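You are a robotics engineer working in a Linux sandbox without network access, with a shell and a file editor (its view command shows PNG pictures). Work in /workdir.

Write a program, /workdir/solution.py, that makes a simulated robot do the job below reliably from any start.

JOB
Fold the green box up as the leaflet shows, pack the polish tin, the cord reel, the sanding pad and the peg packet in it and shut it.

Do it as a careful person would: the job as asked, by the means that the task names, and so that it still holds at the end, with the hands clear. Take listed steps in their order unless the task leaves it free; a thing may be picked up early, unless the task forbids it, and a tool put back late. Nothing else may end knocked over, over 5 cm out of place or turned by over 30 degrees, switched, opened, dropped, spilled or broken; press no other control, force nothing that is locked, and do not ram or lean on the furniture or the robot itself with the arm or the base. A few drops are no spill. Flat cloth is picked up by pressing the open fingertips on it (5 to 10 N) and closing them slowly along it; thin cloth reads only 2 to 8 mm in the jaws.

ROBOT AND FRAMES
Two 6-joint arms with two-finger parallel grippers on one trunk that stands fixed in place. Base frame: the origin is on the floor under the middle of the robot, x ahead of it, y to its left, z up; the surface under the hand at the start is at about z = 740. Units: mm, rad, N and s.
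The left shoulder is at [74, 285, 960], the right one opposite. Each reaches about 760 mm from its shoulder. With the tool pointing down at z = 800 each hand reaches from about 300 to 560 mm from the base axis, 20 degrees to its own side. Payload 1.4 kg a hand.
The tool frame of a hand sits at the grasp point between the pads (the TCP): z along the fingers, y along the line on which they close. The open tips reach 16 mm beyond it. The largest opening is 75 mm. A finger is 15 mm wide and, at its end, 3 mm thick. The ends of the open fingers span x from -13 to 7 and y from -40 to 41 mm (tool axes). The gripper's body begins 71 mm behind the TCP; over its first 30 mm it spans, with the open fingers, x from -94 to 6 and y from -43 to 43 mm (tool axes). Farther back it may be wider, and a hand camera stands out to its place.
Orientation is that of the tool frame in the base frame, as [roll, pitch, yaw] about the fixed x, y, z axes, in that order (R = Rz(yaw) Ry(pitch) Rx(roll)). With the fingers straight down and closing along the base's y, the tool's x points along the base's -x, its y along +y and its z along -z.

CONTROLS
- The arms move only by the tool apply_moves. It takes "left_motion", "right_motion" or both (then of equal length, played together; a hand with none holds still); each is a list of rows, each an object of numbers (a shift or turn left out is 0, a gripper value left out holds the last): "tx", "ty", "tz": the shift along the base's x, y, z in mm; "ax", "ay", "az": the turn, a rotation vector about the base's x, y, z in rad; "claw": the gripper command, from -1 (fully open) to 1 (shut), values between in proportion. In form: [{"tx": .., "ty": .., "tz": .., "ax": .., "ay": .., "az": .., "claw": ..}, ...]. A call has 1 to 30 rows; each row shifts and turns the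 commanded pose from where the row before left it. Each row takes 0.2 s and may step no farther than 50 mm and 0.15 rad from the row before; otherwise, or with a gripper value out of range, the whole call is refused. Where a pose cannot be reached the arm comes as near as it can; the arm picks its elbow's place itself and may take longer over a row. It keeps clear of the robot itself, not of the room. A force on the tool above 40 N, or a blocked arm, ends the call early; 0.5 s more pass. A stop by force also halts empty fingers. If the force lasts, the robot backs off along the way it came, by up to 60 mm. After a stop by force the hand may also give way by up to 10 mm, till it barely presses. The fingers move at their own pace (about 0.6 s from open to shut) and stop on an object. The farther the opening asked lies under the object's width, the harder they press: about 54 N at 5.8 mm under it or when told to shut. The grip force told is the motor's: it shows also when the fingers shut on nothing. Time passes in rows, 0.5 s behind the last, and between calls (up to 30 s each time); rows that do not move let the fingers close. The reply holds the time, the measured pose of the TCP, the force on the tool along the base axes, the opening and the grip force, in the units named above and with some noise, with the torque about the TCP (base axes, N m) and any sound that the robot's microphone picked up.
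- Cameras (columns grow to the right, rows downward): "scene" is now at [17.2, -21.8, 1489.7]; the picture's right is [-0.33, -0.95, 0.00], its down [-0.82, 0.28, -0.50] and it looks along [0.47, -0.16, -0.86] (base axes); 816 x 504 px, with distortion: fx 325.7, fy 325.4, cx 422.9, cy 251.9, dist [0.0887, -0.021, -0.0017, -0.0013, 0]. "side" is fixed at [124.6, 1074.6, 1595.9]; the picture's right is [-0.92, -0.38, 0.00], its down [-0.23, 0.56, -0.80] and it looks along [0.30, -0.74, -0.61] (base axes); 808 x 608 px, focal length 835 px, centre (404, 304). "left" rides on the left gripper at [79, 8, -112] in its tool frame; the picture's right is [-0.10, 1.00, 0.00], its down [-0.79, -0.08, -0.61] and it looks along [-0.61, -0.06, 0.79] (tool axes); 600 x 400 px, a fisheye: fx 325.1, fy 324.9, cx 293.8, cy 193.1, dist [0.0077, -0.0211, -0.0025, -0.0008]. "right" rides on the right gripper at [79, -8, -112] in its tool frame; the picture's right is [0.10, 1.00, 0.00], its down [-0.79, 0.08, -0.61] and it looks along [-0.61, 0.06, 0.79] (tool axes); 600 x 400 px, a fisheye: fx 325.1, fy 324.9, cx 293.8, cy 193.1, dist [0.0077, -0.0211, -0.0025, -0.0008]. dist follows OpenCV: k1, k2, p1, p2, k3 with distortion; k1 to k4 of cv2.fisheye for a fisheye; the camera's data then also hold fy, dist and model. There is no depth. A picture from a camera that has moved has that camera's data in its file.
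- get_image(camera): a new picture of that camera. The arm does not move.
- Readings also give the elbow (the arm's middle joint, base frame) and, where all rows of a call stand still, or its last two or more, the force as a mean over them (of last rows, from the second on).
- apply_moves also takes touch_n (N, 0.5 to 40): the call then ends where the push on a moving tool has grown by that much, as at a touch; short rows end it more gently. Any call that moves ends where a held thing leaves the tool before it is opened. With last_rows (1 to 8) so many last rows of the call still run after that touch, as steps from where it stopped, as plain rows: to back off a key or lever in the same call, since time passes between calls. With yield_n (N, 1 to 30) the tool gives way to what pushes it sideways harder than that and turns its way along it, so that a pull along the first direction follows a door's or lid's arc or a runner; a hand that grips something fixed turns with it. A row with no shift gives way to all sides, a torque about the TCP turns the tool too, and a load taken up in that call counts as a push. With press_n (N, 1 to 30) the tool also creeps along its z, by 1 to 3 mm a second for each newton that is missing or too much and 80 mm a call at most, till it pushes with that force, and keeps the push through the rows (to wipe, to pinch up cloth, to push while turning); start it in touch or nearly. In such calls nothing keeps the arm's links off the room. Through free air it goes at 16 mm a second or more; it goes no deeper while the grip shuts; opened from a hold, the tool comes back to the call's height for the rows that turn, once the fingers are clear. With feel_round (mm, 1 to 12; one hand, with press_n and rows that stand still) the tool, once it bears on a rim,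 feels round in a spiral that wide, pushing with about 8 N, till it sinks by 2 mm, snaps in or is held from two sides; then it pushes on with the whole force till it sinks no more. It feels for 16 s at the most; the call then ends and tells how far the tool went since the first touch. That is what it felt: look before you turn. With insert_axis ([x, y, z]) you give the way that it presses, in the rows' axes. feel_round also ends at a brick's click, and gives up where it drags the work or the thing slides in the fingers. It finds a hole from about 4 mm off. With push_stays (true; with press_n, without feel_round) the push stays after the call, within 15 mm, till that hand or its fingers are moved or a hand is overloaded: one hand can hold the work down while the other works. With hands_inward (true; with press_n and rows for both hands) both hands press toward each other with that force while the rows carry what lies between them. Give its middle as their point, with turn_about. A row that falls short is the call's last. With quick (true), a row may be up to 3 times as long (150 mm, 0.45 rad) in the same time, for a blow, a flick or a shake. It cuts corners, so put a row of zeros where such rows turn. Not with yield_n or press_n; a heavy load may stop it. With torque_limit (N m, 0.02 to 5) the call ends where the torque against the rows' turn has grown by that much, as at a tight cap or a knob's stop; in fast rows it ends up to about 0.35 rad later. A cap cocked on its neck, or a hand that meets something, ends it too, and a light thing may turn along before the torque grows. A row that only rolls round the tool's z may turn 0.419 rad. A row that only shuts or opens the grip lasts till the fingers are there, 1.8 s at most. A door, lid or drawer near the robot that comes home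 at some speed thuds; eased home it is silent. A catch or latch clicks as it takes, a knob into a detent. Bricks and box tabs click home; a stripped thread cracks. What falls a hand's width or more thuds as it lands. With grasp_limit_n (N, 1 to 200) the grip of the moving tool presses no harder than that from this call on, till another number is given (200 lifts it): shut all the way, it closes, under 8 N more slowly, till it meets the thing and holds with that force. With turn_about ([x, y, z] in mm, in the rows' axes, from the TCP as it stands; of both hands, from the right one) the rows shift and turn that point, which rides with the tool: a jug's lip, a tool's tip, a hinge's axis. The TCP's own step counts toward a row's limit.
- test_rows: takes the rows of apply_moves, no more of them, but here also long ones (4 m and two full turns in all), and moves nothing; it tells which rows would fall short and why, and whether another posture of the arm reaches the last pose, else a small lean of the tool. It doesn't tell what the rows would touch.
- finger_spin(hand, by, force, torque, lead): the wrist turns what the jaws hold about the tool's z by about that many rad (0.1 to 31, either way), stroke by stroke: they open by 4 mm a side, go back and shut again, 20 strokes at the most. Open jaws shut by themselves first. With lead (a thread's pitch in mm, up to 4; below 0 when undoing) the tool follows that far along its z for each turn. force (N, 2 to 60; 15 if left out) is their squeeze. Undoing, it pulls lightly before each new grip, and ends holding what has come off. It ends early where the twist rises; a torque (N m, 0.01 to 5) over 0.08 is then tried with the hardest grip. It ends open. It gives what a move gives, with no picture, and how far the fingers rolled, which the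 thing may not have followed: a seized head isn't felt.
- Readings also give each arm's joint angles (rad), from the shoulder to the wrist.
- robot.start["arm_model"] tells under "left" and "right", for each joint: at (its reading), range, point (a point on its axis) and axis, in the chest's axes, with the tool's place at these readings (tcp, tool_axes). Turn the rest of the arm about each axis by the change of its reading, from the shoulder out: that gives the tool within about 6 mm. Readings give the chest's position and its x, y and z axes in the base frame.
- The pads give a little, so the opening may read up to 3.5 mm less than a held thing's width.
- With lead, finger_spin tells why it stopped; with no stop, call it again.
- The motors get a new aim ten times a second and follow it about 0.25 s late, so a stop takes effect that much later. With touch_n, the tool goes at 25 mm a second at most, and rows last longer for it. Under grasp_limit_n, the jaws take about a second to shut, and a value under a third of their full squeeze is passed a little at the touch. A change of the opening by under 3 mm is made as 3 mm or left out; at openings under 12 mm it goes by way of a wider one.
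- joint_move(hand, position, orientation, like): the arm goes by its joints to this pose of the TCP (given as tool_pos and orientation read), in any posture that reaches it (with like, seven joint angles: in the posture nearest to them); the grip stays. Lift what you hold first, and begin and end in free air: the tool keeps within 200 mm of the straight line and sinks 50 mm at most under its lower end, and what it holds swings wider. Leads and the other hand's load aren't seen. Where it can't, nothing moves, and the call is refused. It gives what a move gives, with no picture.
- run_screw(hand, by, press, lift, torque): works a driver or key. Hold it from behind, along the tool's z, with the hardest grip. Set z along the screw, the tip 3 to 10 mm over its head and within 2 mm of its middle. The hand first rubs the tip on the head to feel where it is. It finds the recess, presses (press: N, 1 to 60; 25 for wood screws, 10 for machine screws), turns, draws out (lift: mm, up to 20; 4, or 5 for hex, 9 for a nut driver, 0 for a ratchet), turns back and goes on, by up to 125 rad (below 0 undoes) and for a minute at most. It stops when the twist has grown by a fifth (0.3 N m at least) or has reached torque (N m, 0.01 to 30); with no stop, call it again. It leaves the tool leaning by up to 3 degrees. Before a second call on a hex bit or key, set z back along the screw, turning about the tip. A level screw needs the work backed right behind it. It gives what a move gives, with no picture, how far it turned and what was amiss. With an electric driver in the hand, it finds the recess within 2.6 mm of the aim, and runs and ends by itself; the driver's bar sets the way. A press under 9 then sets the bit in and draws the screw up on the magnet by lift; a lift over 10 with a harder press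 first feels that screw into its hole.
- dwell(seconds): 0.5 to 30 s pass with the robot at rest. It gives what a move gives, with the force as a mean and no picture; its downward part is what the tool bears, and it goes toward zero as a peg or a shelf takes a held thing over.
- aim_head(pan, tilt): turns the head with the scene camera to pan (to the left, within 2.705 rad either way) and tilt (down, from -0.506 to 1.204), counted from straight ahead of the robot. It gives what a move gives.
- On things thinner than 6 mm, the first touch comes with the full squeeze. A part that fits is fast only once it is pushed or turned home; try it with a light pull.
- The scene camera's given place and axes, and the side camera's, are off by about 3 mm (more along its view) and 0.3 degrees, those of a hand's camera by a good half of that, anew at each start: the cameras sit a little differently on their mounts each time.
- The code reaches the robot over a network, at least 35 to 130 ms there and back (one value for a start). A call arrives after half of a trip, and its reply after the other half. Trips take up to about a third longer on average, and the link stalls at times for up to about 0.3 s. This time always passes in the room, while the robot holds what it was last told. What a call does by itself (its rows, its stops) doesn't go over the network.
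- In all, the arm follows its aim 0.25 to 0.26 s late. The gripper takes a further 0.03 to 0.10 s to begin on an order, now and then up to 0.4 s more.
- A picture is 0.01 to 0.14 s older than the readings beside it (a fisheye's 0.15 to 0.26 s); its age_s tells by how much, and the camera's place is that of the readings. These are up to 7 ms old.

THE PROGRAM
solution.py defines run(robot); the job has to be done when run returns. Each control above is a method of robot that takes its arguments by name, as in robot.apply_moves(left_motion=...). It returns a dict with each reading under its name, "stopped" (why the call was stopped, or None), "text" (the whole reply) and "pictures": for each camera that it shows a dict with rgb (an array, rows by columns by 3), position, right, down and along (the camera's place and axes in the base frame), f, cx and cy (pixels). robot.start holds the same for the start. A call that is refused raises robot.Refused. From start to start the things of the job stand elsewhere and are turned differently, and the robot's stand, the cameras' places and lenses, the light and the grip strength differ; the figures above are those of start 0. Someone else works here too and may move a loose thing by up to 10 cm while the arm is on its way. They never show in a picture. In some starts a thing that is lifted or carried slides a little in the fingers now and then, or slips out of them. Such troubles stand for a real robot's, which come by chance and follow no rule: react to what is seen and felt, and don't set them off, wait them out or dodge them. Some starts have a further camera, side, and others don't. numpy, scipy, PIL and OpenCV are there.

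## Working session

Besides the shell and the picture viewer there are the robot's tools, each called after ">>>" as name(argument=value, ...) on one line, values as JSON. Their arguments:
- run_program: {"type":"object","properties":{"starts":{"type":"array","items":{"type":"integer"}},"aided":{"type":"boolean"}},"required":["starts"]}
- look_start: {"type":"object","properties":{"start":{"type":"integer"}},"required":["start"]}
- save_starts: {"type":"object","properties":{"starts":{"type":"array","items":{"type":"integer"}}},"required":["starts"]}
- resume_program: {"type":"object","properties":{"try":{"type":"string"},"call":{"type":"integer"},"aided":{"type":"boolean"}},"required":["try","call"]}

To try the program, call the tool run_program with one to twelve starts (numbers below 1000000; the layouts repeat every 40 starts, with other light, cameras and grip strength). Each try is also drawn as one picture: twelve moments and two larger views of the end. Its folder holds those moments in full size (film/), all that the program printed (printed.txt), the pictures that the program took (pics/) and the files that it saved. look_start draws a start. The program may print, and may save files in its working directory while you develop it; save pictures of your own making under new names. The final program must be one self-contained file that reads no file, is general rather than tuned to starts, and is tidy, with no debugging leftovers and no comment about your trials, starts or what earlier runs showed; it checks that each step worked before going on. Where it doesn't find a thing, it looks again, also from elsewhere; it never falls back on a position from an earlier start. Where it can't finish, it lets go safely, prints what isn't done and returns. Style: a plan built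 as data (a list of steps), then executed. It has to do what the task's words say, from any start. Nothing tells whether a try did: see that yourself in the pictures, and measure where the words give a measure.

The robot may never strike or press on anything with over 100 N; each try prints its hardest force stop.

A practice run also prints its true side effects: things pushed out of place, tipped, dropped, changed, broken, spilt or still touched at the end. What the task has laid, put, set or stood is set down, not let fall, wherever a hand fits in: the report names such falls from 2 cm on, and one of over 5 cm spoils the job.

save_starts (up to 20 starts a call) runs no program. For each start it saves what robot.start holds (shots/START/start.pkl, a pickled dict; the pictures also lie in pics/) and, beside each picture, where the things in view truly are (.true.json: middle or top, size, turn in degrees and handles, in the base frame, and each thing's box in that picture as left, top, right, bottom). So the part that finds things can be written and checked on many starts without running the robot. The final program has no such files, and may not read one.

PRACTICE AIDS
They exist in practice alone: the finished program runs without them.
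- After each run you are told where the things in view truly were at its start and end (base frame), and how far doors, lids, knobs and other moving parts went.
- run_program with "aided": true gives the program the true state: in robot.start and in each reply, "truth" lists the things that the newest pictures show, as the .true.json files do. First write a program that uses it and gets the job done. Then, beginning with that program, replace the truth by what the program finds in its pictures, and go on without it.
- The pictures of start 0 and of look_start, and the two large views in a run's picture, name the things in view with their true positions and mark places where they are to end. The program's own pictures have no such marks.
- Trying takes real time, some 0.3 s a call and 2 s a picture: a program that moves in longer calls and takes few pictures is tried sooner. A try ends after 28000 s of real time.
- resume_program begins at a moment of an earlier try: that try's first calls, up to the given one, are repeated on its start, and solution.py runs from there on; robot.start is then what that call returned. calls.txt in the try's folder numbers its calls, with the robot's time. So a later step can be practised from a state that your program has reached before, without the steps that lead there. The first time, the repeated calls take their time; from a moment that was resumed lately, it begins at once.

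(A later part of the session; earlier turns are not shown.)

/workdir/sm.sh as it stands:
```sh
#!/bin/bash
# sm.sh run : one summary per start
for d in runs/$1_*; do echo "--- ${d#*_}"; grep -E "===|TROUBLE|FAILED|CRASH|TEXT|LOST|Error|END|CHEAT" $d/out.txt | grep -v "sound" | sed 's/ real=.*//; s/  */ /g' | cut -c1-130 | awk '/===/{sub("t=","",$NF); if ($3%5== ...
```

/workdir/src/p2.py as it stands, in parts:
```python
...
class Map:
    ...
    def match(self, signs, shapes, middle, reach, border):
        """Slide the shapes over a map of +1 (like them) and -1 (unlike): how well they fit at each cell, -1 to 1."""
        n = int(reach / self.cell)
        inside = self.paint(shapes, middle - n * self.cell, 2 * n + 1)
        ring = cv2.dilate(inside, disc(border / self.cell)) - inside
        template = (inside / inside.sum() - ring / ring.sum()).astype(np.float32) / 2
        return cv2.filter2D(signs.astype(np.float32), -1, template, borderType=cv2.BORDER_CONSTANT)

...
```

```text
truly, parts that move: green box left side turns from 90 (shut) to 0 (open) degrees: 0 at the start, 0 to 158.6 on the way, 90.1 at the end; green box left back ear turns from 90 (shut) to 0 (open) degrees: 0 at the start, -70.8 to 159.5 on the way, 89.4 at the end; green box back wall turns from 90 (shut) to 0 (open) degrees: -0 at the start, -1.2 to 90.6 on the way, 87.4 at the end; green box inner wall turns from 90 (shut) to 0 (open) degrees: 0 at the start, -0.9 to 127.1 on the way, 87.4 at the end; green box front wall turns from 90 (shut) to 0 (open) degrees: -0 at the start, -0.5 to 90.7 on the way, 89.4 at the end; green box left front ear turns from 90 (shut) to 0 (open) degrees: -0 at the start, -70.8 to 146.2 on the way, 89.6 at the end; green box wall top turns from 90 (shut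) to 0 (open) degrees: -0 at the start, -0.1 to 93.8 on the way, 91.7 at the end; green box right side turns from 90 (shut) to 0 (open) degrees: 0 at the start, 0 to 160.3 on the way, 91.5 at the end

start 43: the program ran to its end; ended at 792 s after 577 calls; force stops 0; side effects: kit box inner is still touched; picture: runs/082_start43/film.png
truly, at the start (base frame, mm): green box middle [389.0, 83.0, 741.0], turned 12.0 degrees; polish tin middle [288.0, -312.0, 750.0], turned -24.0 degrees; green box inside top [389.0, 85.0, 743.0], turned 12.0 degrees; cord reel middle [212.0, -73.0, 751.0], turned 159.0 degrees; sanding pad middle [358.0, -189.0, 750.0], turned 105.0 degrees; peg packet middle [473.0, -190.0, 750.0], turned 149.0 degrees; green box left side middle [281.0, 61.0, 741.0], turned to 0.0 degrees (shut 90.0, open 0.0); green box left front ear middle [303.0, -49.0, 741.0], turned to -0.0 degrees (shut 90.0, open 0.0); green box left back ear middle [258.0, 169.0, 741.0], turned to 0.0 degrees (shut 90.0, open 0.0); green box front wall middle [411.0, -25.0, 741.0], turned to -0.0 degrees (shut 90.0, open 0.0); green box inner wall middle [422.0, -79.0, 741.0], turned to 0.0 degrees (shut 90.0, open 0.0); green box wall top middle [417.0, -52.0, 741.0], turned to -0.0 degrees (shut 90.0, open 0.0); green box back wall middle [366.0, 192.0, 741.0], turned to -0.0 degrees (shut 90.0, open 0.0); green box right side middle [497.0, 106.0, 741.0], turned to 0.0 degrees (shut 90.0, open 0.0); green box left lid wing middle [246.0, 278.0, 741.0], turned to 0.0 degrees (shut 90.0, open 0.0); green box right front ear middle [520.0, -5.0, 741.0], turned to -0.0 degrees (shut 90.0, open 0.0)
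truly, at the end (base frame, mm): green box middle [383.0, 16.0, 743.0], turned -2.0 degrees; polish tin middle [288.0, -312.0, 750.0], turned -24.0 degrees; green box inside top [383.0, 18.0, 744.0], turned -2.0 degrees; cord reel middle [431.0, -275.0, 751.0], turned 159.0 degrees; sanding pad middle [436.0, -366.0, 750.0], turned 180.0 degrees; peg packet middle [448.0, -455.0, 750.0], turned -180.0 degrees; green box inner wall middle [377.0, -149.0, 741.0], turned to -0.6 degrees (shut 90.0, open 0.0); green box wall top middle [378.0, -122.0, 741.0], turned to 2.8 degrees (shut 90.0, open 0.0); green box front wall middle [379.0, -94.0, 742.0], turned to -2.6 degrees (shut 90.0, open 0.0); green box left front ear middle [322.0, -68.0, 767.0], turned to 83.8 degrees (shut 90.0, open 0.0); green box right front ear middle [438.0, -69.0, 768.0], turned to 88.9 degrees (shut 90.0, open 0.0); green box left side middle [296.0, 19.0, 767.0], turned to 89.5 degrees (shut 90.0, open 0.0); green box right side middle [470.0, 14.0, 767.0], turned to 88.0 degrees (shut 90.0, open 0.0); green box lid flap middle [393.0, 333.0, 742.0], turned to 0.0 degrees (shut 90.0, open 0.0); green box left back ear middle [326.0, 100.0, 766.0], turned to 92.6 degrees (shut 90.0, open 0.0); green box right back ear middle [446.0, 96.0, 767.0], turned to 93.1 degrees (shut 90.0, open 0.0)
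truly, parts that move: green box left side turns from 90 (shut) to 0 (open) degrees: 0 at the start, 0 to 156.6 on the way, 89.5 at the end; green box left front ear turns from 90 (shut) to 0 (open) degrees: -0 at the start, -64.6 to 145.6 on the way, 83.8 at the end; green box left back ear turns from 90 (shut) to 0 (open) degrees: 0 at the start, -64.5 to 160.9 on the way, 92.6 at the end; green box front wall turns from 90 (shut) to 0 (open) degrees: -0 at the start, -3 to 0.9 on the way, -2.6 at the end; green box inner wall turns from 90 (shut) to 0 (open) degrees: 0 at the start, -1.4 to 14.5 on the way, -0.6 at the end; green box wall top turns from 90 (shut) to 0 (open) degrees: -0 at the start, -0 to 28.2 on the way, 2.8 at the end; green box back wall turns from 90 (shut) to 0 (open) degrees: -0 at the start, -0.4 to 1 on the way, 0.1 at the end; green box right side turns from 90 (shut) to 0 (open) degrees: 0 at the start, 0 to 160 on the way, 88 at the end

start 47: the program ran to its end; ended at 1455 s after 913 calls; force stops 0; side effects: none; picture: runs/082_start47/film.png
truly, at the start (base frame, mm): green box middle [526.0, 235.0, 741.0], turned 20.0 degrees; polish tin middle [445.0, -45.0, 750.0], turned -152.0 degrees; green box inside top [525.0, 237.0, 743.0], turned 20.0 degrees; cord reel middle [365.0, -15.0, 751.0], turned -171.0 degrees; sanding pad middle [579.0, -74.0, 750.0], turned -37.0 degrees; peg packet middle [649.0, -225.0, 750.0], turned 85.0 degrees; green box left side middle [422.0, 198.0, 741.0], turned to 0.0 degrees (shut 90.0, open 0.0); green box left back ear middle [385.0, 302.0, 741.0], turned to 0.0 degrees (shut 90.0, open 0.0); green box left front ear middle [460.0, 92.0, 741.0], turned to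 -0.0 degrees (shut 90.0, open 0.0); green work shorts middle [552.0, -564.0, 768.0], its own corners (two of the hem, then the upper outer ends) [[609.0, -509.0, 741.0], [590.0, -659.0, 741.0], [544.0, -598.0, 764.0], [487.0, -426.0, 742.0]], the middle of its top edge [556.0, -485.0, 766.0], 22% lying open; green box back wall middle [489.0, 340.0, 741.0], turned to -0.0 degrees (shut 90.0, open 0.0); green box left lid wing middle [358.0, 408.0, 741.0], turned to 0.0 degrees (shut 90.0, open 0.0); green box front wall middle [563.0, 131.0, 741.0], turned to -0.0 degrees (shut 90.0, open 0.0); green box wall top middle [572.0, 105.0, 741.0], turned to -0.0 degrees (shut 90.0, open 0.0); green box lid middle [453.0, 439.0, 741.0], turned to 0.0 degrees (shut 90.0, open 0.0); green box inner wall middle [581.0, 80.0, 741.0], turned to 0.0 degrees (shut 90.0, open 0.0)
truly, at the end (base frame, mm): green box middle [389.0, 14.0, 741.0], turned 0.0 degrees; polish tin middle [351.0, 49.0, 753.0], turned -152.0 degrees; green box inside top [389.0, 16.0, 743.0], turned 0.0 degrees; cord reel middle [426.0, -22.0, 754.0], turned -171.0 degrees; sanding pad middle [417.0, 49.0, 753.0], turned -1.0 degrees; peg packet middle [360.0, -26.0, 753.0], turned 0.0 degrees; green work shorts middle [552.0, -564.0, 768.0], its own corners (two of the hem, then the upper outer ends) [[609.0, -509.0, 741.0], [590.0, -659.0, 741.0], [544.0, -598.0, 764.0], [487.0, -426.0, 742.0]], the middle of its top edge [556.0, -485.0, 766.0], 22% lying open; green box left back ear middle [330.0, 97.0, 765.0], turned to 89.4 degrees (shut 90.0, open 0.0); green box back wall middle [389.0, 102.0, 766.0], turned to 87.4 degrees (shut 90.0, open 0.0); green box left front ear middle [332.0, -69.0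, 765.0], turned to 89.6 degrees (shut 90.0, open 0.0); green box wall top middle [389.0, -70.0, 789.0], turned to 91.4 degrees (shut 90.0, open 0.0); green box front wall middle [389.0, -73.0, 766.0], turned to 89.4 degrees (shut 90.0, open 0.0); green box right back ear middle [448.0, 97.0, 765.0], turned to 89.5 degrees (shut 90.0, open 0.0); green box inner wall middle [389.0, -66.0, 766.0], turned to 87.8 degrees (shut 90.0, open 0.0); green box lid flap middle [389.0, -61.0, 771.0], turned to 87.2 degrees (shut 90.0, open 0.0); green box right front ear middle [446.0, -70.0, 765.0], turned to 89.6 degrees (shut 90.0, open 0.0)
truly, parts that move: green box left side turns from 90 (shut) to 0 (open) degrees: 0 at the start, 0 to 159.4 on the way, 90.3 at the end; green box left back ear turns from 90 (shut) to 0 (open) degrees: 0 at the start, -73.7 to 159.3 on the way, 89.4 at the end; green box left front ear turns from 90 (shut) to 0 (open) degrees: -0 at the start, -73.7 to 151.6 on the way, 89.6 at the end; green box back wall turns from 90 (shut) to 0 (open) degrees: -0 at the start, -1 to 90.6 on the way, 87.4 at the end; green box left lid wing turns from 90 (shut) to 0 (open) degrees: 0 at the start, 0 to 172 on the way, 98.6 at the end; green box front wall turns from 90 (shut) to 0 (open) degrees: -0 at the start, -0.4 to 90.7 on the way, 89.4 at the end; green box wall top turns from 90 (shut) to 0 (open) degrees: -0 at the start, -0 to 93.8 on the way, 91.4 at the end; green box lid turns from 90 (shut) to 0 (open) degrees: 0 at the start, -0.7 to 92.3 on the way, 92.3 at the end

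start 56: the program ran to its end; ended at 1398 s after 975 calls; force stops 5, the hardest at 52 N; side effects: none; picture: runs/082_start56/film.png
truly, at the start (base frame, mm): green box middle [333.0, 174.0, 741.0], turned -13.0 degrees; polish tin middle [330.0, -79.0, 750.0], turned 138.0 degrees; green box inside top [333.0, 176.0, 743.0], turned -13.0 degrees; cord reel middle [392.0, -190.0, 751.0], turned -136.0 degrees; sanding pad middle [490.0, -65.0, 750.0], turned -12.0 degrees; peg packet middle [615.0, -132.0, 750.0], turned -173.0 degrees; green box front wall middle [307.0, 66.0, 741.0], turned to -0.0 degrees (shut 90.0, open 0.0); green box wall top middle [301.0, 40.0, 741.0], turned to -0.0 degrees (shut 90.0, open 0.0); green box inner wall middle [295.0, 14.0, 741.0], turned to 0.0 degrees (shut 90.0, open 0.0); green box left side middle [225.0, 200.0, 741.0], turned to 0.0 degrees (shut 90.0, open 0.0); green box left front ear middle [199.0, 91.0, 741.0], turned to -0.0 degrees (shut 90.0, open 0.0); green box right side middle [441.0, 149.0, 741.0], turned to 0.0 degrees (shut 90.0, open 0.0); green box right front ear middle [414.0, 39.0, 741.0], turned to -0.0 degrees (shut 90.0, open 0.0); green box back wall middle [359.0, 282.0, 741.0], turned to -0.0 degrees (shut 90.0, open 0.0); green box left back ear middle [251.0, 307.0, 741.0], turned to 0.0 degrees (shut 90.0, open 0.0); green box right back ear middle [466.0, 256.0, 741.0], turned to 0.0 degrees (shut 90.0, open 0.0)
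truly, at the end (base frame, mm): green box middle [383.0, 34.0, 741.0], turned 5.0 degrees; polish tin middle [333.0, 68.0, 753.0], turned 145.0 degrees; green box inside top [383.0, 36.0, 743.0], turned 5.0 degrees; cord reel middle [416.0, 2.0, 754.0], turned -130.0 degrees; sanding pad middle [407.0, 74.0, 753.0], turned 6.0 degrees; peg packet middle [348.0, -4.0, 753.0], turned -176.0 degrees; green box back wall middle [374.0, 145.0, 742.0], turned to 0.2 degrees (shut 90.0, open 0.0); green box right back ear middle [435.0, 130.0, 765.0], turned to 72.4 degrees (shut 90.0, open 0.0); green box left back ear middle [316.0, 117.0, 766.0], turned to 78.9 degrees (shut 90.0, open 0.0); green box lid middle [365.0, 249.0, 756.0], turned to 9.9 degrees (shut 90.0, open 0.0); green box right lid wing middle [448.0, 255.0, 775.0], turned to 85.3 degrees (shut 90.0, open 0.0); green box left lid wing middle [283.0, 242.0, 775.0], turned to 88.4 degrees (shut 90.0, open 0.0); green box right side middle [468.0, 42.0, 766.0], turned to 91.6 degrees (shut 90.0, open 0.0); green box left side middle [297.0, 27.0, 766.0], turned to 89.5 degrees (shut 90.0, open 0.0); green box lid flap middle [358.0, 334.0, 789.0], turned to 62.9 degrees (shut 90.0, open 0.0); green box inner wall middle [390.0, -45.0, 766.0], turned to 87.5 degrees (shut 90.0, open 0.0)
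truly, parts that move: green box front wall turns from 90 (shut) to 0 (open) degrees: -0 at the start, -0.4 to 90.7 on the way, 89.4 at the end; green box wall top turns from 90 (shut) to 0 (open) degrees: -0 at the start, -0.1 to 93.8 on the way, 91.7 at the end; green box inner wall turns from 90 (shut) to 0 (open) degrees: 0 at the start, -0.8 to 129.9 on the way, 87.5 at the end; green box left side turns from 90 (shut) to 0 (open) degrees: 0 at the start, 0 to 159.1 on the way, 89.5 at the end; green box left front ear turns from 90 (shut) to 0 (open) degrees: -0 at the start, -72.6 to 154.6 on the way, 89.6 at the end; green box right side turns from 90 (shut) to 0 (open) degrees: 0 at the start, 0 to 160.4 on the way, 91.6 at the end; green box right front ear turns from 90 (shut) to 0 (open) degrees: -0 at the start, -76.8 to 154.4 on the way, 89.6 at the end; green box back wall turns from 90 (shut) to 0 (open) degrees: -0 at the start, -0.5 to 1 on the way, 0.2 at the end

start 65: the program ran to its end; ended at 845 s after 574 calls; force stops 1, the hardest at 40 N; side effects: none; picture: runs/082_start65/film.png
truly, at the start (base frame, mm): green box middle [522.0, 272.0, 741.0], turned -172.0 degrees; polish tin middle [540.0, -179.0, 750.0], turned 77.0 degrees; green box inside top [523.0, 271.0, 743.0], turned -172.0 degrees; cord reel middle [428.0, -191.0, 751.0], turned 71.0 degrees; sanding pad middle [414.0, -86.0, 750.0], turned -136.0 degrees; peg packet middle [494.0, -270.0, 750.0], turned 31.0 degrees; green box right back ear middle [429.0, 147.0, 741.0], turned to 0.0 degrees (shut 90.0, open 0.0); green box right side middle [413.0, 256.0, 741.0], turned to 0.0 degrees (shut 90.0, open 0.0); green box right lid wing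 middle [455.0, 41.0, 741.0], turned to 0.0 degrees (shut 90.0, open 0.0); green box back wall middle [539.0, 163.0, 741.0], turned to -0.0 degrees (shut 90.0, open 0.0); green box right front ear middle [397.0, 368.0, 741.0], turned to -0.0 degrees (shut 90.0, open 0.0); green box lid middle [554.0, 59.0, 741.0], turned to 0.0 degrees (shut 90.0, open 0.0); green box front wall middle [506.0, 382.0, 741.0], turned to -0.0 degrees (shut 90.0, open 0.0); green box lid flap middle [569.0, -41.0, 741.0], turned to 0.0 degrees (shut 90.0, open 0.0); green work shorts middle [552.0, -664.0, 768.0], its own corners (two of the hem, then the upper outer ends) [[609.0, -610.0, 741.0], [590.0, -759.0, 741.0], [544.0, -699.0, 764.0], [487.0, -526.0, 742.0]], the middle of its top edge [555.0, -585.0, 766.0], 22% lying open; green box wall top middle [502.0, 409.0, 741.0], turned to -0.0 degrees (shut 90.0, open 0.0)
truly, at the end (base frame, mm): green box middle [311.0, -169.0, 742.0], turned 1.0 degrees; polish tin middle [450.0, -446.0, 750.0], turned 77.0 degrees; green box inside top [311.0, -167.0, 743.0], turned 1.0 degrees; cord reel middle [445.0, -354.0, 751.0], turned 72.0 degrees; sanding pad middle [404.0, -309.0, 750.0], turned -163.0 degrees; peg packet middle [510.0, -278.0, 750.0], turned 0.0 degrees; green box left side middle [225.0, -170.0, 766.0], turned to 90.2 degrees (shut 90.0, open 0.0); green box left back ear middle [251.0, -87.0, 765.0], turned to 91.4 degrees (shut 90.0, open 0.0); green box back wall middle [310.0, -58.0, 742.0], turned to -0.1 degrees (shut 90.0, open 0.0); green box left front ear middle [255.0, -254.0, 765.0], turned to 87.6 degrees (shut 90.0, open 0.0); green box right back ear middle [372.0, -87.0, 767.0], turned to 94.0 degrees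 (shut 90.0, open 0.0); green box inner wall middle [312.0, -264.0, 796.0], turned to 71.5 degrees (shut 90.0, open 0.0); green box front wall middle [312.0, -270.0, 761.0], turned to 52.1 degrees (shut 90.0, open 0.0); green box right side middle [399.0, -168.0, 766.0], turned to 86.8 degrees (shut 90.0, open 0.0); green box wall top middle [313.0, -285.0, 783.0], turned to 32.7 degrees (shut 90.0, open 0.0); green box left lid wing middle [209.0, 50.0, 742.0], turned to 0.1 degrees (shut 90.0, open 0.0)
truly, parts that move: green box right back ear turns from 90 (shut) to 0 (open) degrees: 0 at the start, -27.9 to 162.9 on the way, 94 at the end; green box right side turns from 90 (shut) to 0 (open) degrees: 0 at the start, 0 to 146.8 on the way, 86.8 at the end; green box right lid wing turns from 90 (shut) to 0 (open) degrees: 0 at the start, 0 to 0.1 on the way, 0.1 at the end; green box back wall turns from 90 (shut) to 0 (open) degrees: -0 at the start, -0.6 to 1.4 on the way, -0.1 at the end; green box right front ear turns from 90 (shut) to 0 (open) degrees: -0 at the start, -27.9 to 154.7 on the way, 88.1 at the end; green box lid turns from 90 (shut) to 0 (open) degrees: 0 at the start, -0.4 to 0.1 on the way, 0 at the end; green box front wall turns from 90 (shut) to 0 (open) degrees: -0 at the start, -0.4 to 90.6 on the way, 52.1 at the end; green box lid flap turns from 90 (shut) to 0 (open) degrees: 0 at the start, 0 to 0.3 on the way, 0.3 at the end

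start 66: the program ran to its end; ended at 1395 s after 929 calls; force stops 0; side effects: none; picture: runs/082_start66/film.png
truly, at the start (base frame, mm): green box middle [325.0, 241.0, 741.0], turned 9.0 degrees; polish tin middle [221.0, -61.0, 750.0], turned 92.0 degrees; green box inside top [325.0, 243.0, 743.0], turned 9.0 degrees; cord reel middle [309.0, -4.0, 751.0], turned -66.0 degrees; sanding pad middle [450.0, 1.0, 750.0], turned 50.0 degrees; peg packet middle [341.0, -133.0, 750.0], turned 107.0 degrees; green box front wall middle [343.0, 132.0, 741.0], turned to -0.0 degrees (shut 90.0, open 0.0); green box left side middle [216.0, 224.0, 741.0], turned to 0.0 degrees (shut 90.0, open 0.0); green box right side middle [435.0, 258.0, 741.0], turned to 0.0 degrees (shut 90.0, open 0.0); green box back wall middle [308.0, 351.0, 741.0], turned to -0.0 degrees (shut 90.0, open 0.0); green box wall top middle [347.0, 105.0, 741.0], turned to -0.0 degrees (shut 90.0, open 0.0); green box left front ear middle [234.0, 113.0, 741.0], turned to -0.0 degrees (shut 90.0, open 0.0); green box right front ear middle [452.0, 147.0, 741.0], turned to -0.0 degrees (shut 90.0, open 0.0); green box inner wall middle [351.0, 78.0, 741.0], turned to 0.0 degrees (shut 90.0, open 0.0); green box left back ear middle [199.0, 333.0, 741.0], turned to 0.0 degrees (shut 90.0, open 0.0); green box right back ear middle [417.0, 367.0, 741.0], turned to 0.0 degrees (shut 90.0, open 0.0)
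truly, at the end (base frame, mm): green box middle [371.0, 12.0, 741.0], turned 0.0 degrees; polish tin middle [331.0, 48.0, 753.0], turned 92.0 degrees; green box inside top [371.0, 14.0, 743.0], turned 0.0 degrees; cord reel middle [413.0, -22.0, 754.0], turned -66.0 degrees; sanding pad middle [408.0, 51.0, 753.0], turned 0.0 degrees; peg packet middle [342.0, -25.0, 753.0], turned -180.0 degrees; green work shorts middle [402.0, -565.0, 767.0], its own corners (two of the hem, then the upper outer ends) [[456.0, -515.0, 741.0], [440.0, -659.0, 741.0], [394.0, -598.0, 764.0], [339.0, -425.0, 742.0]], the middle of its top edge [402.0, -486.0, 767.0], 22% lying open; green box left back ear middle [311.0, 95.0, 765.0], turned to 89.4 degrees (shut 90.0, open 0.0); box leaflet middle [628.0, 357.0, 873.0], turned -77.0 degrees; green box back wall middle [371.0, 100.0, 766.0], turned to 87.4 degrees (shut 90.0, open 0.0); green box left front ear middle [314.0, -72.0, 766.0], turned to 89.6 degrees (shut 90.0, open 0.0); green box wall top middle [372.0, -72.0, 790.0], turned to 89.5 degrees (shut 90.0, open 0.0); green box front wall middle [372.0, -75.0, 766.0], turned to 89.4 degrees (shut 90.0, open 0.0); green box inner wall middle [372.0, -68.0, 766.0], turned to 89.6 degrees (shut 90.0, open 0.0); green box lid flap middle [372.0, -63.0, 771.0], turned to 87.2 degrees (shut 90.0, open 0.0); green box right back ear middle [430.0, 96.0, 765.0], turned to 89.5 degrees (shut 90.0, open 0.0)
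truly, parts that move: green box front wall turns from 90 (shut) to 0 (open) degrees: -0 at the start, -0.9 to 90.7 on the way, 89.4 at the end; green box left side turns from 90 (shut) to 0 (open) degrees: 0 at the start, 0 to 148.7 on the way, 89.9 at the end; green box right side turns from 90 (shut) to 0 (open) degrees: 0 at the start, 0 to 160.6 on the way, 91.4 at the end; green box back wall turns from 90 (shut) to 0 (open) degrees: -0 at the start, -0.4 to 90.6 on the way, 87.4 at the end; green box wall top turns from 90 (shut) to 0 (open) degrees: -0 at the start, -0.1 to 91.3 on the way, 89.5 at the end; green box left front ear turns from 90 (shut) to 0 (open) degrees: -0 at the start, -35.3 to 151 on the way, 89.6 at the end; green box right front ear turns from 90 (shut) to 0 (open) degrees: -0 at the start, -77.4 to 150.1 on the way, 89.6 at the end; green box inner wall turns from 90 (shut) to 0 (open) degrees: 0 at the start, -1.2 to 133.8 on the way, 89.6 at the end

start 67: the program ran to its end; ended at 1478 s after 1019 calls; force stops 0; side effects: none; picture: runs/082_start67/film.png
truly, at the start (base frame, mm): green box middle [488.0, 97.0, 741.0], turned -153.0 degrees; polish tin middle [382.0, -263.0, 750.0], turned 70.0 degrees; green box inside top [489.0, 96.0, 743.0], turned -153.0 degrees; cord reel middle [390.0, -346.0, 751.0], turned 134.0 degrees; sanding pad middle [380.0, -162.0, 750.0], turned 108.0 degrees; peg packet middle [583.0, -299.0, 750.0], turned -57.0 degrees; green box right front ear middle [339.0, 147.0, 741.0], turned to -0.0 degrees (shut 90.0, open 0.0); green box right side middle [390.0, 47.0, 741.0], turned to 0.0 degrees (shut 90.0, open 0.0); green box right back ear middle [440.0,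 -51.0, 741.0], turned to 0.0 degrees (shut 90.0, open 0.0); green box front wall middle [438.0, 196.0, 741.0], turned to -0.0 degrees (shut 90.0, open 0.0); green box right lid wing middle [498.0, -144.0, 741.0], turned to 0.0 degrees (shut 90.0, open 0.0); green box wall top middle [425.0, 221.0, 741.0], turned to -0.0 degrees (shut 90.0, open 0.0); green box inner wall middle [413.0, 245.0, 741.0], turned to 0.0 degrees (shut 90.0, open 0.0); green box back wall middle [538.0, -1.0, 741.0], turned to -0.0 degrees (shut 90.0, open 0.0); green box lid middle [586.0, -95.0, 741.0], turned to 0.0 degrees (shut 90.0, open 0.0); green box left front ear middle [535.0, 248.0, 741.0], turned to -0.0 degrees (shut 90.0, open 0.0)
truly, at the end (base frame, mm): green box middle [386.0, 8.0, 741.0], turned 0.0 degrees; green box inside top [386.0, 10.0, 743.0], turned 0.0 degrees; cord reel middle [426.0, -23.0, 754.0], turned 134.0 degrees; sanding pad middle [418.0, 48.0, 753.0], turned 178.0 degrees; peg packet middle [358.0, -24.0, 753.0], turned 0.0 degrees; green box left back ear middle [326.0, 92.0, 766.0], turned to 89.4 degrees (shut 90.0, open 0.0); green box back wall middle [386.0, 96.0, 766.0], turned to 87.3 degrees (shut 90.0, open 0.0); green box left front ear middle [329.0, -75.0, 766.0], turned to 89.6 degrees (shut 90.0, open 0.0); green box wall top middle [386.0, -75.0, 789.0], turned to 91.1 degrees (shut 90.0, open 0.0); green box front wall middle [386.0, -79.0, 766.0], turned to 89.4 degrees (shut 90.0, open 0.0); green box right back ear middle [445.0, 92.0, 765.0], turned to 89.5 degrees (shut 90.0, open 0.0); green box inner wall middle [386.0, -71.0, 766.0], turned to 88.1 degrees (shut 90.0, open 0.0); green box lid flap middle [386.0, -67.0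, 771.0], turned to 87.3 degrees (shut 90.0, open 0.0); green box right front ear middle [443.0, -75.0, 765.0], turned to 89.6 degrees (shut 90.0, open 0.0); green box left lid wing middle [305.0, 12.0, 771.0], turned to 93.3 degrees (shut 90.0, open 0.0); green work shorts middle [552.0, -714.0, 768.0], its own corners (two of the hem, then the upper outer ends) [[609.0, -660.0, 741.0], [590.0, -809.0, 741.0], [544.0, -749.0, 764.0], [487.0, -576.0, 742.0]], the middle of its top edge [555.0, -635.0, 766.0], 22% lying open
truly, parts that move: green box right front ear turns from 90 (shut) to 0 (open) degrees: -0 at the start, -76.8 to 153 on the way, 89.6 at the end; green box right side turns from 90 (shut) to 0 (open) degrees: 0 at the start, 0 to 160.4 on the way, 91.4 at the end; green box right back ear turns from 90 (shut) to 0 (open) degrees: 0 at the start, -76.8 to 162.7 on the way, 89.5 at the end; green box front wall turns from 90 (shut) to 0 (open) degrees: -0 at the start, -0.6 to 90.6 on the way, 89.4 at the end; green box right lid wing turns from 90 (shut) to 0 (open) degrees: 0 at the start, 0 to 161.7 on the way, 93 at the end; green box wall top turns from 90 (shut) to 0 (open) degrees: -0 at the start, -0 to 92.9 on the way, 91.1 at the end; green box inner wall turns from 90 (shut) to 0 (open) degrees: 0 at the start, -0.2 to 126.8 on the way, 88.1 at the end; green box back wall turns from 90 (shut) to 0 (open) degrees: -0 at the start, -0.3 to 90.5 on the way, 87.3 at the end

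start 59: the program ran to its end; ended at 1125 s after 838 calls; force stops 0; side effects: none; picture: runs/082_start59/film.png
truly, at the start (base frame, mm): green box middle [510.0, 169.0, 741.0], turned 41.0 degrees; polish tin middle [374.0, -257.0, 750.0], turned 79.0 degrees; green box inside top [508.0, 170.0, 743.0], turned 41.0 degrees; cord reel middle [411.0, -99.0, 751.0], turned 162.0 degrees; sanding pad middle [503.0, -72.0, 750.0], turned -147.0 degrees; peg packet middle [644.0, -217.0, 750.0], turned 66.0 degrees; green box left back ear middle [354.0, 178.0, 741.0], turned to 0.0 degrees (shut 90.0, open 0.0); green box left side middle [427.0, 95.0, 741.0], turned to 0.0 degrees (shut 90.0, open 0.0); green box left lid wing middle [289.0, 266.0, 741.0], turned to 0.0 degrees (shut 90.0, open 0.0); green box back wall middle [436.0, 252.0, 741.0], turned to -0.0 degrees (shut 90.0, open 0.0); green box lid middle [366.0, 331.0, 741.0], turned to -0.0 degrees (shut 90.0, open 0.0); green box left front ear middle [501.0, 11.0, 741.0], turned to -0.0 degrees (shut 90.0, open 0.0); green box lid flap middle [299.0, 406.0, 741.0], turned to 0.0 degrees (shut 90.0, open 0.0); green box front wall middle [583.0, 86.0, 741.0], turned to -0.0 degrees (shut 90.0, open 0.0); green box right back ear middle [519.0, 324.0, 741.0], turned to 0.0 degrees (shut 90.0, open 0.0); green box right lid wing middle [440.0, 400.0, 741.0], turned to 0.0 degrees (shut 90.0, open 0.0)
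truly, at the end (base frame, mm): green box middle [420.0, -46.0, 741.0], turned 2.0 degrees; polish tin middle [428.0, -269.0, 750.0], turned 79.0 degrees; green box inside top [420.0, -44.0, 743.0], turned 2.0 degrees; cord reel middle [449.0, -357.0, 751.0], turned 162.0 degrees; sanding pad middle [520.0, -268.0, 750.0], turned 179.0 degrees; peg packet middle [601.0, -297.0, 750.0], turned 0.0 degrees; green box inner wall middle [423.0, -139.0, 797.0], turned to 41.1 degrees (shut 90.0, open 0.0); green box wall top middle [424.0, -161.0, 783.0], turned to 57.8 degrees (shut 90.0, open 0.0); green box front wall middle [424.0, -147.0, 761.0], turned to 52.2 degrees (shut 90.0, open 0.0); green box right front ear middle [480.0, -128.0, 765.0], turned to 88.4 degrees (shut 90.0, open 0.0); green box left front ear middle [366.0, -132.0, 766.0], turned to 89.2 degrees (shut 90.0, open 0.0); green box left back ear middle [357.0, 33.0, 766.0], turned to 92.3 degrees (shut 90.0, open 0.0); green box left side middle [333.0, -50.0, 766.0], turned to 89.8 degrees (shut 90.0, open 0.0); green box right back ear middle [475.0, 37.0, 765.0], turned to 94.7 degrees (shut 90.0, open 0.0); green box right side middle [505.0, -43.0, 766.0], turned to 91.4 degrees (shut 90.0, open 0.0); green box back wall middle [415.0, 65.0, 741.0], turned to -0.0 degrees (shut 90.0, open 0.0)
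truly, parts that move: green box left back ear turns from 90 (shut) to 0 (open) degrees: 0 at the start, -62.6 to 159.9 on the way, 92.3 at the end; green box left side turns from 90 (shut) to 0 (open) degrees: 0 at the start, 0 to 156.6 on the way, 89.8 at the end; green box left lid wing turns from 90 (shut) to 0 (open) degrees: 0 at the start, 0 to 0.1 on the way, 0.1 at the end; green box back wall turns from 90 (shut) to 0 (open) degrees: -0 at the start, -0.4 to 1.4 on the way, -0 at the end; green box lid turns from 90 (shut) to 0 (open) degrees: -0 at the start, -0.3 to 0.1 on the way, 0 at the end; green box left front ear turns from 90 (shut) to 0 (open) degrees: -0 at the start, -62.6 to 157.8 on the way, 89.2 at the end; green box lid flap turns from 90 (shut) to 0 (open) degrees: 0 at the start, 0 to 0 on the way, 0 at the end; green box front wall turns from 90 (shut) to 0 (open) degrees: -0 at the start, -0.3 to 90.5 on the way, 52.2 at the end

start 75: the program ran to its end; ended at 841 s after 586 calls; force stops 0; side effects: none; picture: runs/082_start75/film.png
truly, at the start (base frame, mm): green box middle [418.0, 223.0, 741.0], turned -11.0 degrees; polish tin middle [318.0, -3.0, 750.0], turned -22.0 degrees; green box inside top [418.0, 225.0, 743.0], turned -11.0 degrees; cord reel middle [444.0, -160.0, 751.0], turned -72.0 degrees; sanding pad middle [490.0, -70.0, 750.0], turned 8.0 degrees; peg packet middle [400.0, -39.0, 750.0], turned 90.0 degrees; green box left side middle [309.0, 244.0, 741.0], turned to 0.0 degrees (shut 90.0, open 0.0); green box left front ear middle [288.0, 134.0, 741.0], turned to -0.0 degrees (shut 90.0, open 0.0); green box left back ear middle [330.0, 352.0, 741.0], turned to 0.0 degrees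 (shut 90.0, open 0.0); green box front wall middle [397.0, 114.0, 741.0], turned to -0.0 degrees (shut 90.0, open 0.0); green box back wall middle [439.0, 332.0, 741.0], turned to -0.0 degrees (shut 90.0, open 0.0); green box wall top middle [391.0, 87.0, 741.0], turned to -0.0 degrees (shut 90.0, open 0.0); green work shorts middle [452.0, -564.0, 768.0], its own corners (two of the hem, then the upper outer ends) [[509.0, -510.0, 741.0], [490.0, -659.0, 741.0], [444.0, -599.0, 764.0], [387.0, -426.0, 742.0]], the middle of its top edge [455.0, -485.0, 766.0], 22% lying open; green box inner wall middle [386.0, 61.0, 741.0], turned to 0.0 degrees (shut 90.0, open 0.0); green box right side middle [526.0, 202.0, 741.0], turned to 0.0 degrees (shut 90.0, open 0.0); green box left lid wing middle [361.0, 458.0, 741.0], turned to 0.0 degrees (shut 90.0, open 0.0)
truly, at the end (base frame, mm): green box middle [373.0, 20.0, 742.0], turned 3.0 degrees; polish tin middle [429.0, -274.0, 750.0], turned -23.0 degrees; green box inside top [373.0, 21.0, 743.0], turned 3.0 degrees; cord reel middle [447.0, -364.0, 751.0], turned -72.0 degrees; sanding pad middle [522.0, -276.0, 750.0], turned 0.0 degrees; peg packet middle [445.0, -444.0, 764.0], turned -4.0 degrees; green box left lid wing middle [261.0, 233.0, 742.0], turned to 0.6 degrees (shut 90.0, open 0.0); green box lid middle [361.0, 236.0, 741.0], turned to 0.1 degrees (shut 90.0, open 0.0); green box lid flap middle [355.0, 336.0, 742.0], turned to 0.3 degrees (shut 90.0, open 0.0); green box left back ear middle [310.0, 98.0, 765.0], turned to 93.8 degrees (shut 90.0, open 0.0); green box back wall middle [367.0, 130.0, 742.0], turned to -0.1 degrees (shut 90.0, open 0.0); green box right lid wing middle [461.0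, 244.0, 742.0], turned to 0.5 degrees (shut 90.0, open 0.0); green box left side middle [287.0, 15.0, 766.0], turned to 90.4 degrees (shut 90.0, open 0.0); green box right back ear middle [428.0, 105.0, 765.0], turned to 92.3 degrees (shut 90.0, open 0.0); green work shorts middle [453.0, -565.0, 766.0], its own corners (two of the hem, then the upper outer ends) [[507.0, -514.0, 741.0], [490.0, -659.0, 741.0], [444.0, -598.0, 764.0], [390.0, -423.0, 742.0]], the middle of its top edge [456.0, -485.0, 759.0], 22% lying open; green box right side middle [459.0, 25.0, 766.0], turned to 91.6 degrees (shut 90.0, open 0.0)
truly, parts that move: green box left side turns from 90 (shut) to 0 (open) degrees: 0 at the start, 0 to 159.1 on the way, 90.4 at the end; green box left front ear turns from 90 (shut) to 0 (open) degrees: -0 at the start, -72.5 to 148.4 on the way, 89.6 at the end; green box left back ear turns from 90 (shut) to 0 (open) degrees: 0 at the start, -72.5 to 161.8 on the way, 93.8 at the end; green box front wall turns from 90 (shut) to 0 (open) degrees: -0 at the start, -0.4 to 90.7 on the way, 89.4 at the end; green box back wall turns from 90 (shut) to 0 (open) degrees: -0 at the start, -0.9 to 1 on the way, -0.1 at the end; green box wall top turns from 90 (shut) to 0 (open) degrees: -0 at the start, -0 to 93.8 on the way, 92.2 at the end; green box inner wall turns from 90 (shut) to 0 (open) degrees: 0 at the start, -1.4 to 131 on the way, 86.8 at the end; green box right side turns from 90 (shut) to 0 (open) degrees: 0 at the start, 0 to 160.1 on the way, 91.6 at the end

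start 50: the program ran to its end; ended at 833 s after 592 calls; force stops 0; side effects: kit box inner is still touched; picture: runs/082_start50/film.png
truly, at the start (base frame, mm): green box middle [390.0, 202.0, 741.0], turned 34.0 degrees; polish tin middle [468.0, -122.0, 750.0], turned 16.0 degrees; green box inside top [389.0, 203.0, 743.0], turned 34.0 degrees; cord reel middle [533.0, -21.0, 751.0], turned -89.0 degrees; sanding pad middle [536.0, -206.0, 750.0], turned -151.0 degrees; peg packet middle [385.0, -238.0, 750.0], turned 121.0 degrees; green box left side middle [298.0, 140.0, 741.0], turned to 0.0 degrees (shut 90.0, open 0.0); green box left front ear middle [361.0, 47.0, 741.0], turned to -0.0 degrees (shut 90.0, open 0.0); green box left back ear middle [237.0, 231.0, 741.0], turned to 0.0 degrees (shut 90.0, open 0.0); green box front wall middle [452.0, 110.0, 741.0], turned to -0.0 degrees (shut 90.0, open 0.0); green box wall top middle [467.0, 88.0, 741.0], turned to -0.0 degrees (shut 90.0, open 0.0); green box inner wall middle [482.0, 65.0, 741.0], turned to -0.0 degrees (shut 90.0, open 0.0); green box back wall middle [328.0, 294.0, 741.0], turned to -0.0 degrees (shut 90.0, open 0.0); green work shorts middle [502.0, -614.0, 768.0], its own corners (two of the hem, then the upper outer ends) [[559.0, -560.0, 741.0], [540.0, -709.0, 741.0], [494.0, -649.0, 764.0], [437.0, -476.0, 742.0]], the middle of its top edge [505.0, -535.0, 766.0], 22% lying open; green box left lid wing middle [183.0, 327.0, 741.0], turned to 0.0 degrees (shut 90.0, open 0.0); green box right side middle [481.0, 264.0, 741.0], turned to 0.0 degrees (shut 90.0, open 0.0)
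truly, at the end (base frame, mm): green box middle [389.0, 17.0, 743.0], turned 2.0 degrees; polish tin middle [448.0, -367.0, 750.0], turned 16.0 degrees; green box inside top [389.0, 18.0, 744.0], turned 2.0 degrees; cord reel middle [455.0, -455.0, 753.0], turned -89.0 degrees; sanding pad middle [535.0, -277.0, 750.0], turned 179.0 degrees; peg packet middle [433.0, -279.0, 750.0], turned 179.0 degrees; green box inner wall middle [396.0, -148.0, 741.0], turned to -0.4 degrees (shut 90.0, open 0.0); green box wall top middle [395.0, -121.0, 741.0], turned to 3.3 degrees (shut 90.0, open 0.0); green box front wall middle [394.0, -94.0, 743.0], turned to -3.4 degrees (shut 90.0, open 0.0); green box left front ear middle [335.0, -71.0, 768.0], turned to 85.8 degrees (shut 90.0, open 0.0); green box right front ear middle [450.0, -64.0, 768.0], turned to 89.9 degrees (shut 90.0, open 0.0); green box left side middle [303.0, 14.0, 767.0], turned to 89.5 degrees (shut 90.0, open 0.0); green box right side middle [476.0, 20.0, 767.0], turned to 89.8 degrees (shut 90.0, open 0.0); green box lid flap middle [378.0, 334.0, 742.0], turned to 0.0 degrees (shut 90.0, open 0.0); green box left back ear middle [327.0, 97.0, 766.0], turned to 91.9 degrees (shut 90.0, open 0.0); green box right back ear middle [446.0, 99.0, 766.0], turned to 95.9 degrees (shut 90.0, open 0.0)
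truly, parts that move: green box left side turns from 90 (shut) to 0 (open) degrees: 0 at the start, 0 to 159.2 on the way, 89.5 at the end; green box left front ear turns from 90 (shut) to 0 (open) degrees: -0 at the start, -72.6 to 149.3 on the way, 85.8 at the end; green box left back ear turns from 90 (shut) to 0 (open) degrees: 0 at the start, -72.6 to 159.5 on the way, 91.9 at the end; green box front wall turns from 90 (shut) to 0 (open) degrees: -0 at the start, -3.6 to 0.9 on the way, -3.4 at the end; green box wall top turns from 90 (shut) to 0 (open) degrees: -0 at the start, -0 to 36.8 on the way, 3.3 at the end; green box inner wall turns from 90 (shut) to 0 (open) degrees: -0 at the start, -1.4 to 13 on the way, -0.4 at the end; green box back wall turns from 90 (shut) to 0 (open) degrees: -0 at the start, -0.4 to 1.5 on the way, -0 at the end; green box left lid wing turns from 90 (shut) to 0 (open) degrees: 0 at the start, 0 to 0.1 on the way, 0.1 at the end
```

```bash
cd /workdir; ./sm.sh 082 | grep -v "held thing left" | sed 's/(the readings.*stop)//; s/the force on the tool passed its limit/force/; s/TEXT stopped in row//' | cut -c1-110
```

```text
--- start42
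0@0 5@187 10@434 
  s14 [485] TEXT heard: click, click 15@732 20@979 25@1166 
  s25 [745] END t=1175 
--- start43
0@0 5@206 10@494 
  s13 [429] TROUBLE the flap has not come up 
  s13 [532] TROUBLE the flap has not come up 
  s13 [577] TROUBLE the flap has not come up 
  s13 [577] FAILED raise the front wall the flap has not come up 
--- start47
0@0 5@209 
  s6 [243] TROUBLE the flap has not come up 
  s6 [297] TROUBLE the flap has not come up 10@663 
  s14 [610] TEXT heard: click, click 15@952 20@1237 
  s25 [913] END t=1454 
--- start5
0@0 
  s3 [148] TROUBLE the flap has not come up 
  s3 [218] TROUBLE the flap has not come up 
  s3 [284] TROUBLE the flap has not come up 
  s3 [284] FAILED raise one side the flap has not come up 
--- start50
0@0 5@217 10@508 
  s13 [442] TROUBLE the flap has not come up 
  s13 [537] TROUBLE the flap has not come up 
  s13 [592] TROUBLE the flap has not come up 
  s13 [592] FAILED raise the front wall the flap has not come up 
--- start56
0@0 
  s3 [94] TEXT left hand out of reach: row 8 (row 8: the arm would meet the robot's body; short by 9.0 mm and 
  s3 [96] TEXT left hand out of reach: row 1 (row 1: the arm would meet the robot's body; short by 11.0 mm and
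  s3 [98] TEXT left hand out of reach: row 1 (row 1: the arm would meet the robot's body; short by 11.0 mm and
  s3 [102] TEXT left hand out of reach: row 7 (row 7: the arm would meet the robot's body; short by 11.0 mm an
  s3 [103] TROUBLE a place is out of reach 
  s3 [209] TROUBLE the flap has not come up 
  s14 [670] TEXT heard: click, click 15@921 20@1148 
  s24 [940] TROUBLE the tuck will not go in 
  s24 [951]  15 (left hand): force at 40 N  
  s24 [962] LOST at 381,38,4 err -8.1,227.3,-3.4 WT=92(+14) IW=88(-7) BW=0(+91) lid=7(+88) tuc=63(+15) ns=90(-
  s24 [962] TROUBLE the box is not seen 
  s24 [971]  18 (left hand): force at 40 N  
  s24 [973]  5 (left hand): force at 52 N  
  s24 [974]  5 (left hand): force at 49 N  
  s24 [975]  5 (left hand): force at 49 N  
  s24 [975] TROUBLE stopped in row 5 (left hand): force a 
  s24 [975] FAILED shut the lid stopped in row 5 (left hand): force at 49 N (the readings are from afte 
--- start59
0@0 5@234 10@504 
  s12 [436] TROUBLE the near front ear does not stay in 
  s14 [644] TROUBLE the tabs have not clicked 
  s14 [742] TROUBLE the tabs have not clicked 
  s14 [838] TROUBLE the tabs have not clicked 
  s14 [838] FAILED roll the inner wall over and lock it the tabs have not clicked 
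--- start65
0@0 5@238 
  s6 [267]  6 (left hand): force at 40 N  10@542 
  s14 [535] TEXT left hand out of reach: row 6 (row 6: the arm would meet the other arm; short by 4.0 mm and 0
  s14 [537] TEXT left hand out of reach: row 1 (row 1: the arm would meet the other arm; short by 18.0 mm and 
  s14 [539] TEXT right hand out of reach: row 1 (row 1: the arm would meet the other arm; short by 9.0 mm and 
  s14 [541] TEXT right hand out of reach: row 1 (row 1: the arm would meet the other arm; short by 19.0 mm and
  s14 [542] TROUBLE a place is out of reach 
  s14 [558] TEXT left hand out of reach: row 5 (row 5: the arm would meet the robot's body; short by 13.0 mm a
  s14 [559] TROUBLE a place is out of reach 
  s14 [573] TEXT left hand out of reach: row 5 (row 5: the arm would meet the robot's body; short by 18.0 mm a
  s14 [574] TROUBLE a place is out of reach 
  s14 [574] FAILED roll the inner wall over and lock it a place is out of reach 
--- start66
0@0 5@243 10@486 
  s14 [607] TROUBLE the tabs have not clicked 
  s14 [666] TEXT heard: click, click 15@959 20@1207 25@1387 
  s25 [929] END t=1395 
--- start67
0@0 
  s3 [112] TROUBLE the flap has not come up 5@269 
  s6 [312] TROUBLE the flap has not come up 
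  s6 [362] TROUBLE the flap has not come up 10@631 
  s14 [679] TROUBLE the tabs have not clicked 
  s14 [738] TEXT heard: click, click 15@1034 20@1274 
  s22 [944] TROUBLE the peg packet is not where it was 
  s22 [949]  9 (right hand): the arm was blocked 
  s22 [950]  1 (right hand): the arm was blocked 
  s25 [1019] END t=1478 
--- start68
0@0 
  s2 [77] TROUBLE the sanding pad is not where it was 
  s2 [88] TROUBLE the sanding pad is not where it was 
  s3 [169] TROUBLE a side is out of reach 
  s3 [223] TROUBLE a side is out of reach 
  s3 [277] TROUBLE a side is out of reach 
  s3 [277] FAILED raise one side a side is out of reach 
--- start75
0@0 5@219 10@458 
  s14 [515] TEXT heard: click, click 15@774 
  s15 [563] TROUBLE the flap has not come up 
  s15 [574] TEXT left hand out of reach: row 9 (row 9: the arm would meet the robot's body; short by 7.0 mm an
  s15 [575] TEXT left hand out of reach: row 1 (row 1: the arm would meet the robot's body; short by 12.0 mm a
  s15 [576] TEXT left hand out of reach: row 2 (row 2: the arm would meet the robot's body; short by 5.0 mm an
  s15 [576] TROUBLE a place is out of reach 
  s15 [586] TEXT left hand out of reach: row 1 (row 1: the arm would meet the robot's body; short by 5.0 mm an
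  s15 [586] TROUBLE a place is out of reach 
  s15 [586] FAILED raise the near wing a place is out of reach 
```

```bash
cd /workdir; cat > tmp/pr.py <<'E'
import re,glob,sys
def show(f,lo,hi,n_max=22):
    out=[];prev=-9;st={}
    for l in open(f):
        m=re.match(r'\[(\d+)\] (\w) (\d+) at \[\s*(\S+)\s+(\S+)\s+(\S+)\] miss \[(\S+) (\S+) (\S+)\] ang \[(\S+) (\S+) (\S+)\].* o ([\d.]+)(.*)',l)
        n=int(m[1])
        if not lo<=n<=hi or 'push [0 0 -18]' not in l: continue
        ax=7 if abs(int(m[4]))>10 else 8
        sg=-1 if int(m[ax-3])>0 else 1
        if n>prev+6: out.append(f'\n {n}{m[2]} {m[4]},{m[5]} a{m[11 if ax==7 else 10]} z{m[9]}:'); k=0
        prev=n; k+=1
        if k>n_max: continue
        ch=''.join(f'/{a[0]}{b}' for a,b in re.findall(r'(\w+)=(-?\d+)',m[14]) if a in ('fs','ns','IW','WT'))
        out.append(f"{'^' if m[3]=='6' else ''}{float(m[13]):.0f}" + (f"({sg*float(m[ax]):.0f})" if float(m[13])>72 else '')+ch)
    print(f.split('/')[1],' '.join(out))
for a in sys.argv[1:]:
    r,lo,hi,*k=a.split(':'); show(f'runs/{r[:3]}_start{r[4:]}/moves.txt',int(lo),int(hi),*map(int,k))
E
python3 tmp/pr.py 082_5:0:220:11 082_67:0:160:11 082_42:0:150:9 082_47:0:150:9 082_43:380:600:14 082_50:380:540:14 082_42:370:450:12 082_75:370:480:14
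```

```text
082_start5 
 107L 66,0 a-0.3 z3.3: 75(2) 62 ^52 75(6) 61 ^48/f4 75(9) 60 44 39/f6 75(-2) 
 167L 67,0 a-0.8 z1.1: 75(4) 59 49 75(15) 61 ^51 75(16) 49 44/f7 74(9) 60
082_start67 
 85L -66,-40 a0.7 z1.4: 75(1) 68 ^57 75(4) 67 ^56 75(6) 66 64 60 58 
 131L -66,-40 a1.4 z-1.1: 74(2) 60 ^48 75(14) 63 ^50 75(18) 52 50/n4 74(11) 62
082_start42 
 84L -66,40 a1.2 z4.1: 75(6) 65 ^55/n8 75(7) 64 ^53/n43 74(12)/n20 54 47/n24
082_start47 
 94L -66,40 a1.7 z0.2: 75(5) 68 ^56 75(7) 67/n3 ^56 75(8) 66/n6 66
082_start43 
 404R 0,-120 a-0.8 z4.5: 75(3) 64 ^52/W3/f92 75(8) 60 ^48 74(12) 62 50 46/I3 44 24/I0 0 
 443R 0,-120 a-1.7 z2.7: 74(1) 61 ^49/W26/I12 75(16)/W8/I-1 60 ^50 74(17)/f89 60 46/W5/I5 44/I11 74(8) 60 ^48 74(20)/W1 
 546R 0,-120 a-0.8 z4.7: 75(2) 64 ^52/f87 75(12)/f90 59 ^46/W28/I14 75(12)/W6/I-1 56 46/I3 44/I9 42/W3 42/I6 40/I3 39
082_start50 
 395R 0,-120 a-0.9 z1.6: 74(1) 70 ^58/W5/f92 75(7) 64 ^53 75(14) 56 52/W8 50/I4 48/I6 75(8) 60 ^48 
 456R 0,-120 a-1.9 z-1.8: 74(3) 61 ^52/W27/I13 74(18)/W8/I-1 61 ^50/W24/I10 74(21)/W9/I-0 61 50 48/I6 74(11) 61 ^52/W31/I13 74(21)/W9/I-1
082_start42 
 370R 0,-120 a-0.6 z3.9: 63 ^52/W5 75(9) 60 ^47 74(12) 55 49/I4 48 48 47/I9 46
082_start75 
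 376R 0,-120 a-1.1 z3.4: 75(2) 68 ^56/W4 75(6) 63 ^51 75(13) 56 50/W10/I3 49/I7 46/I9 43/I17 40 33/W13/I32
```

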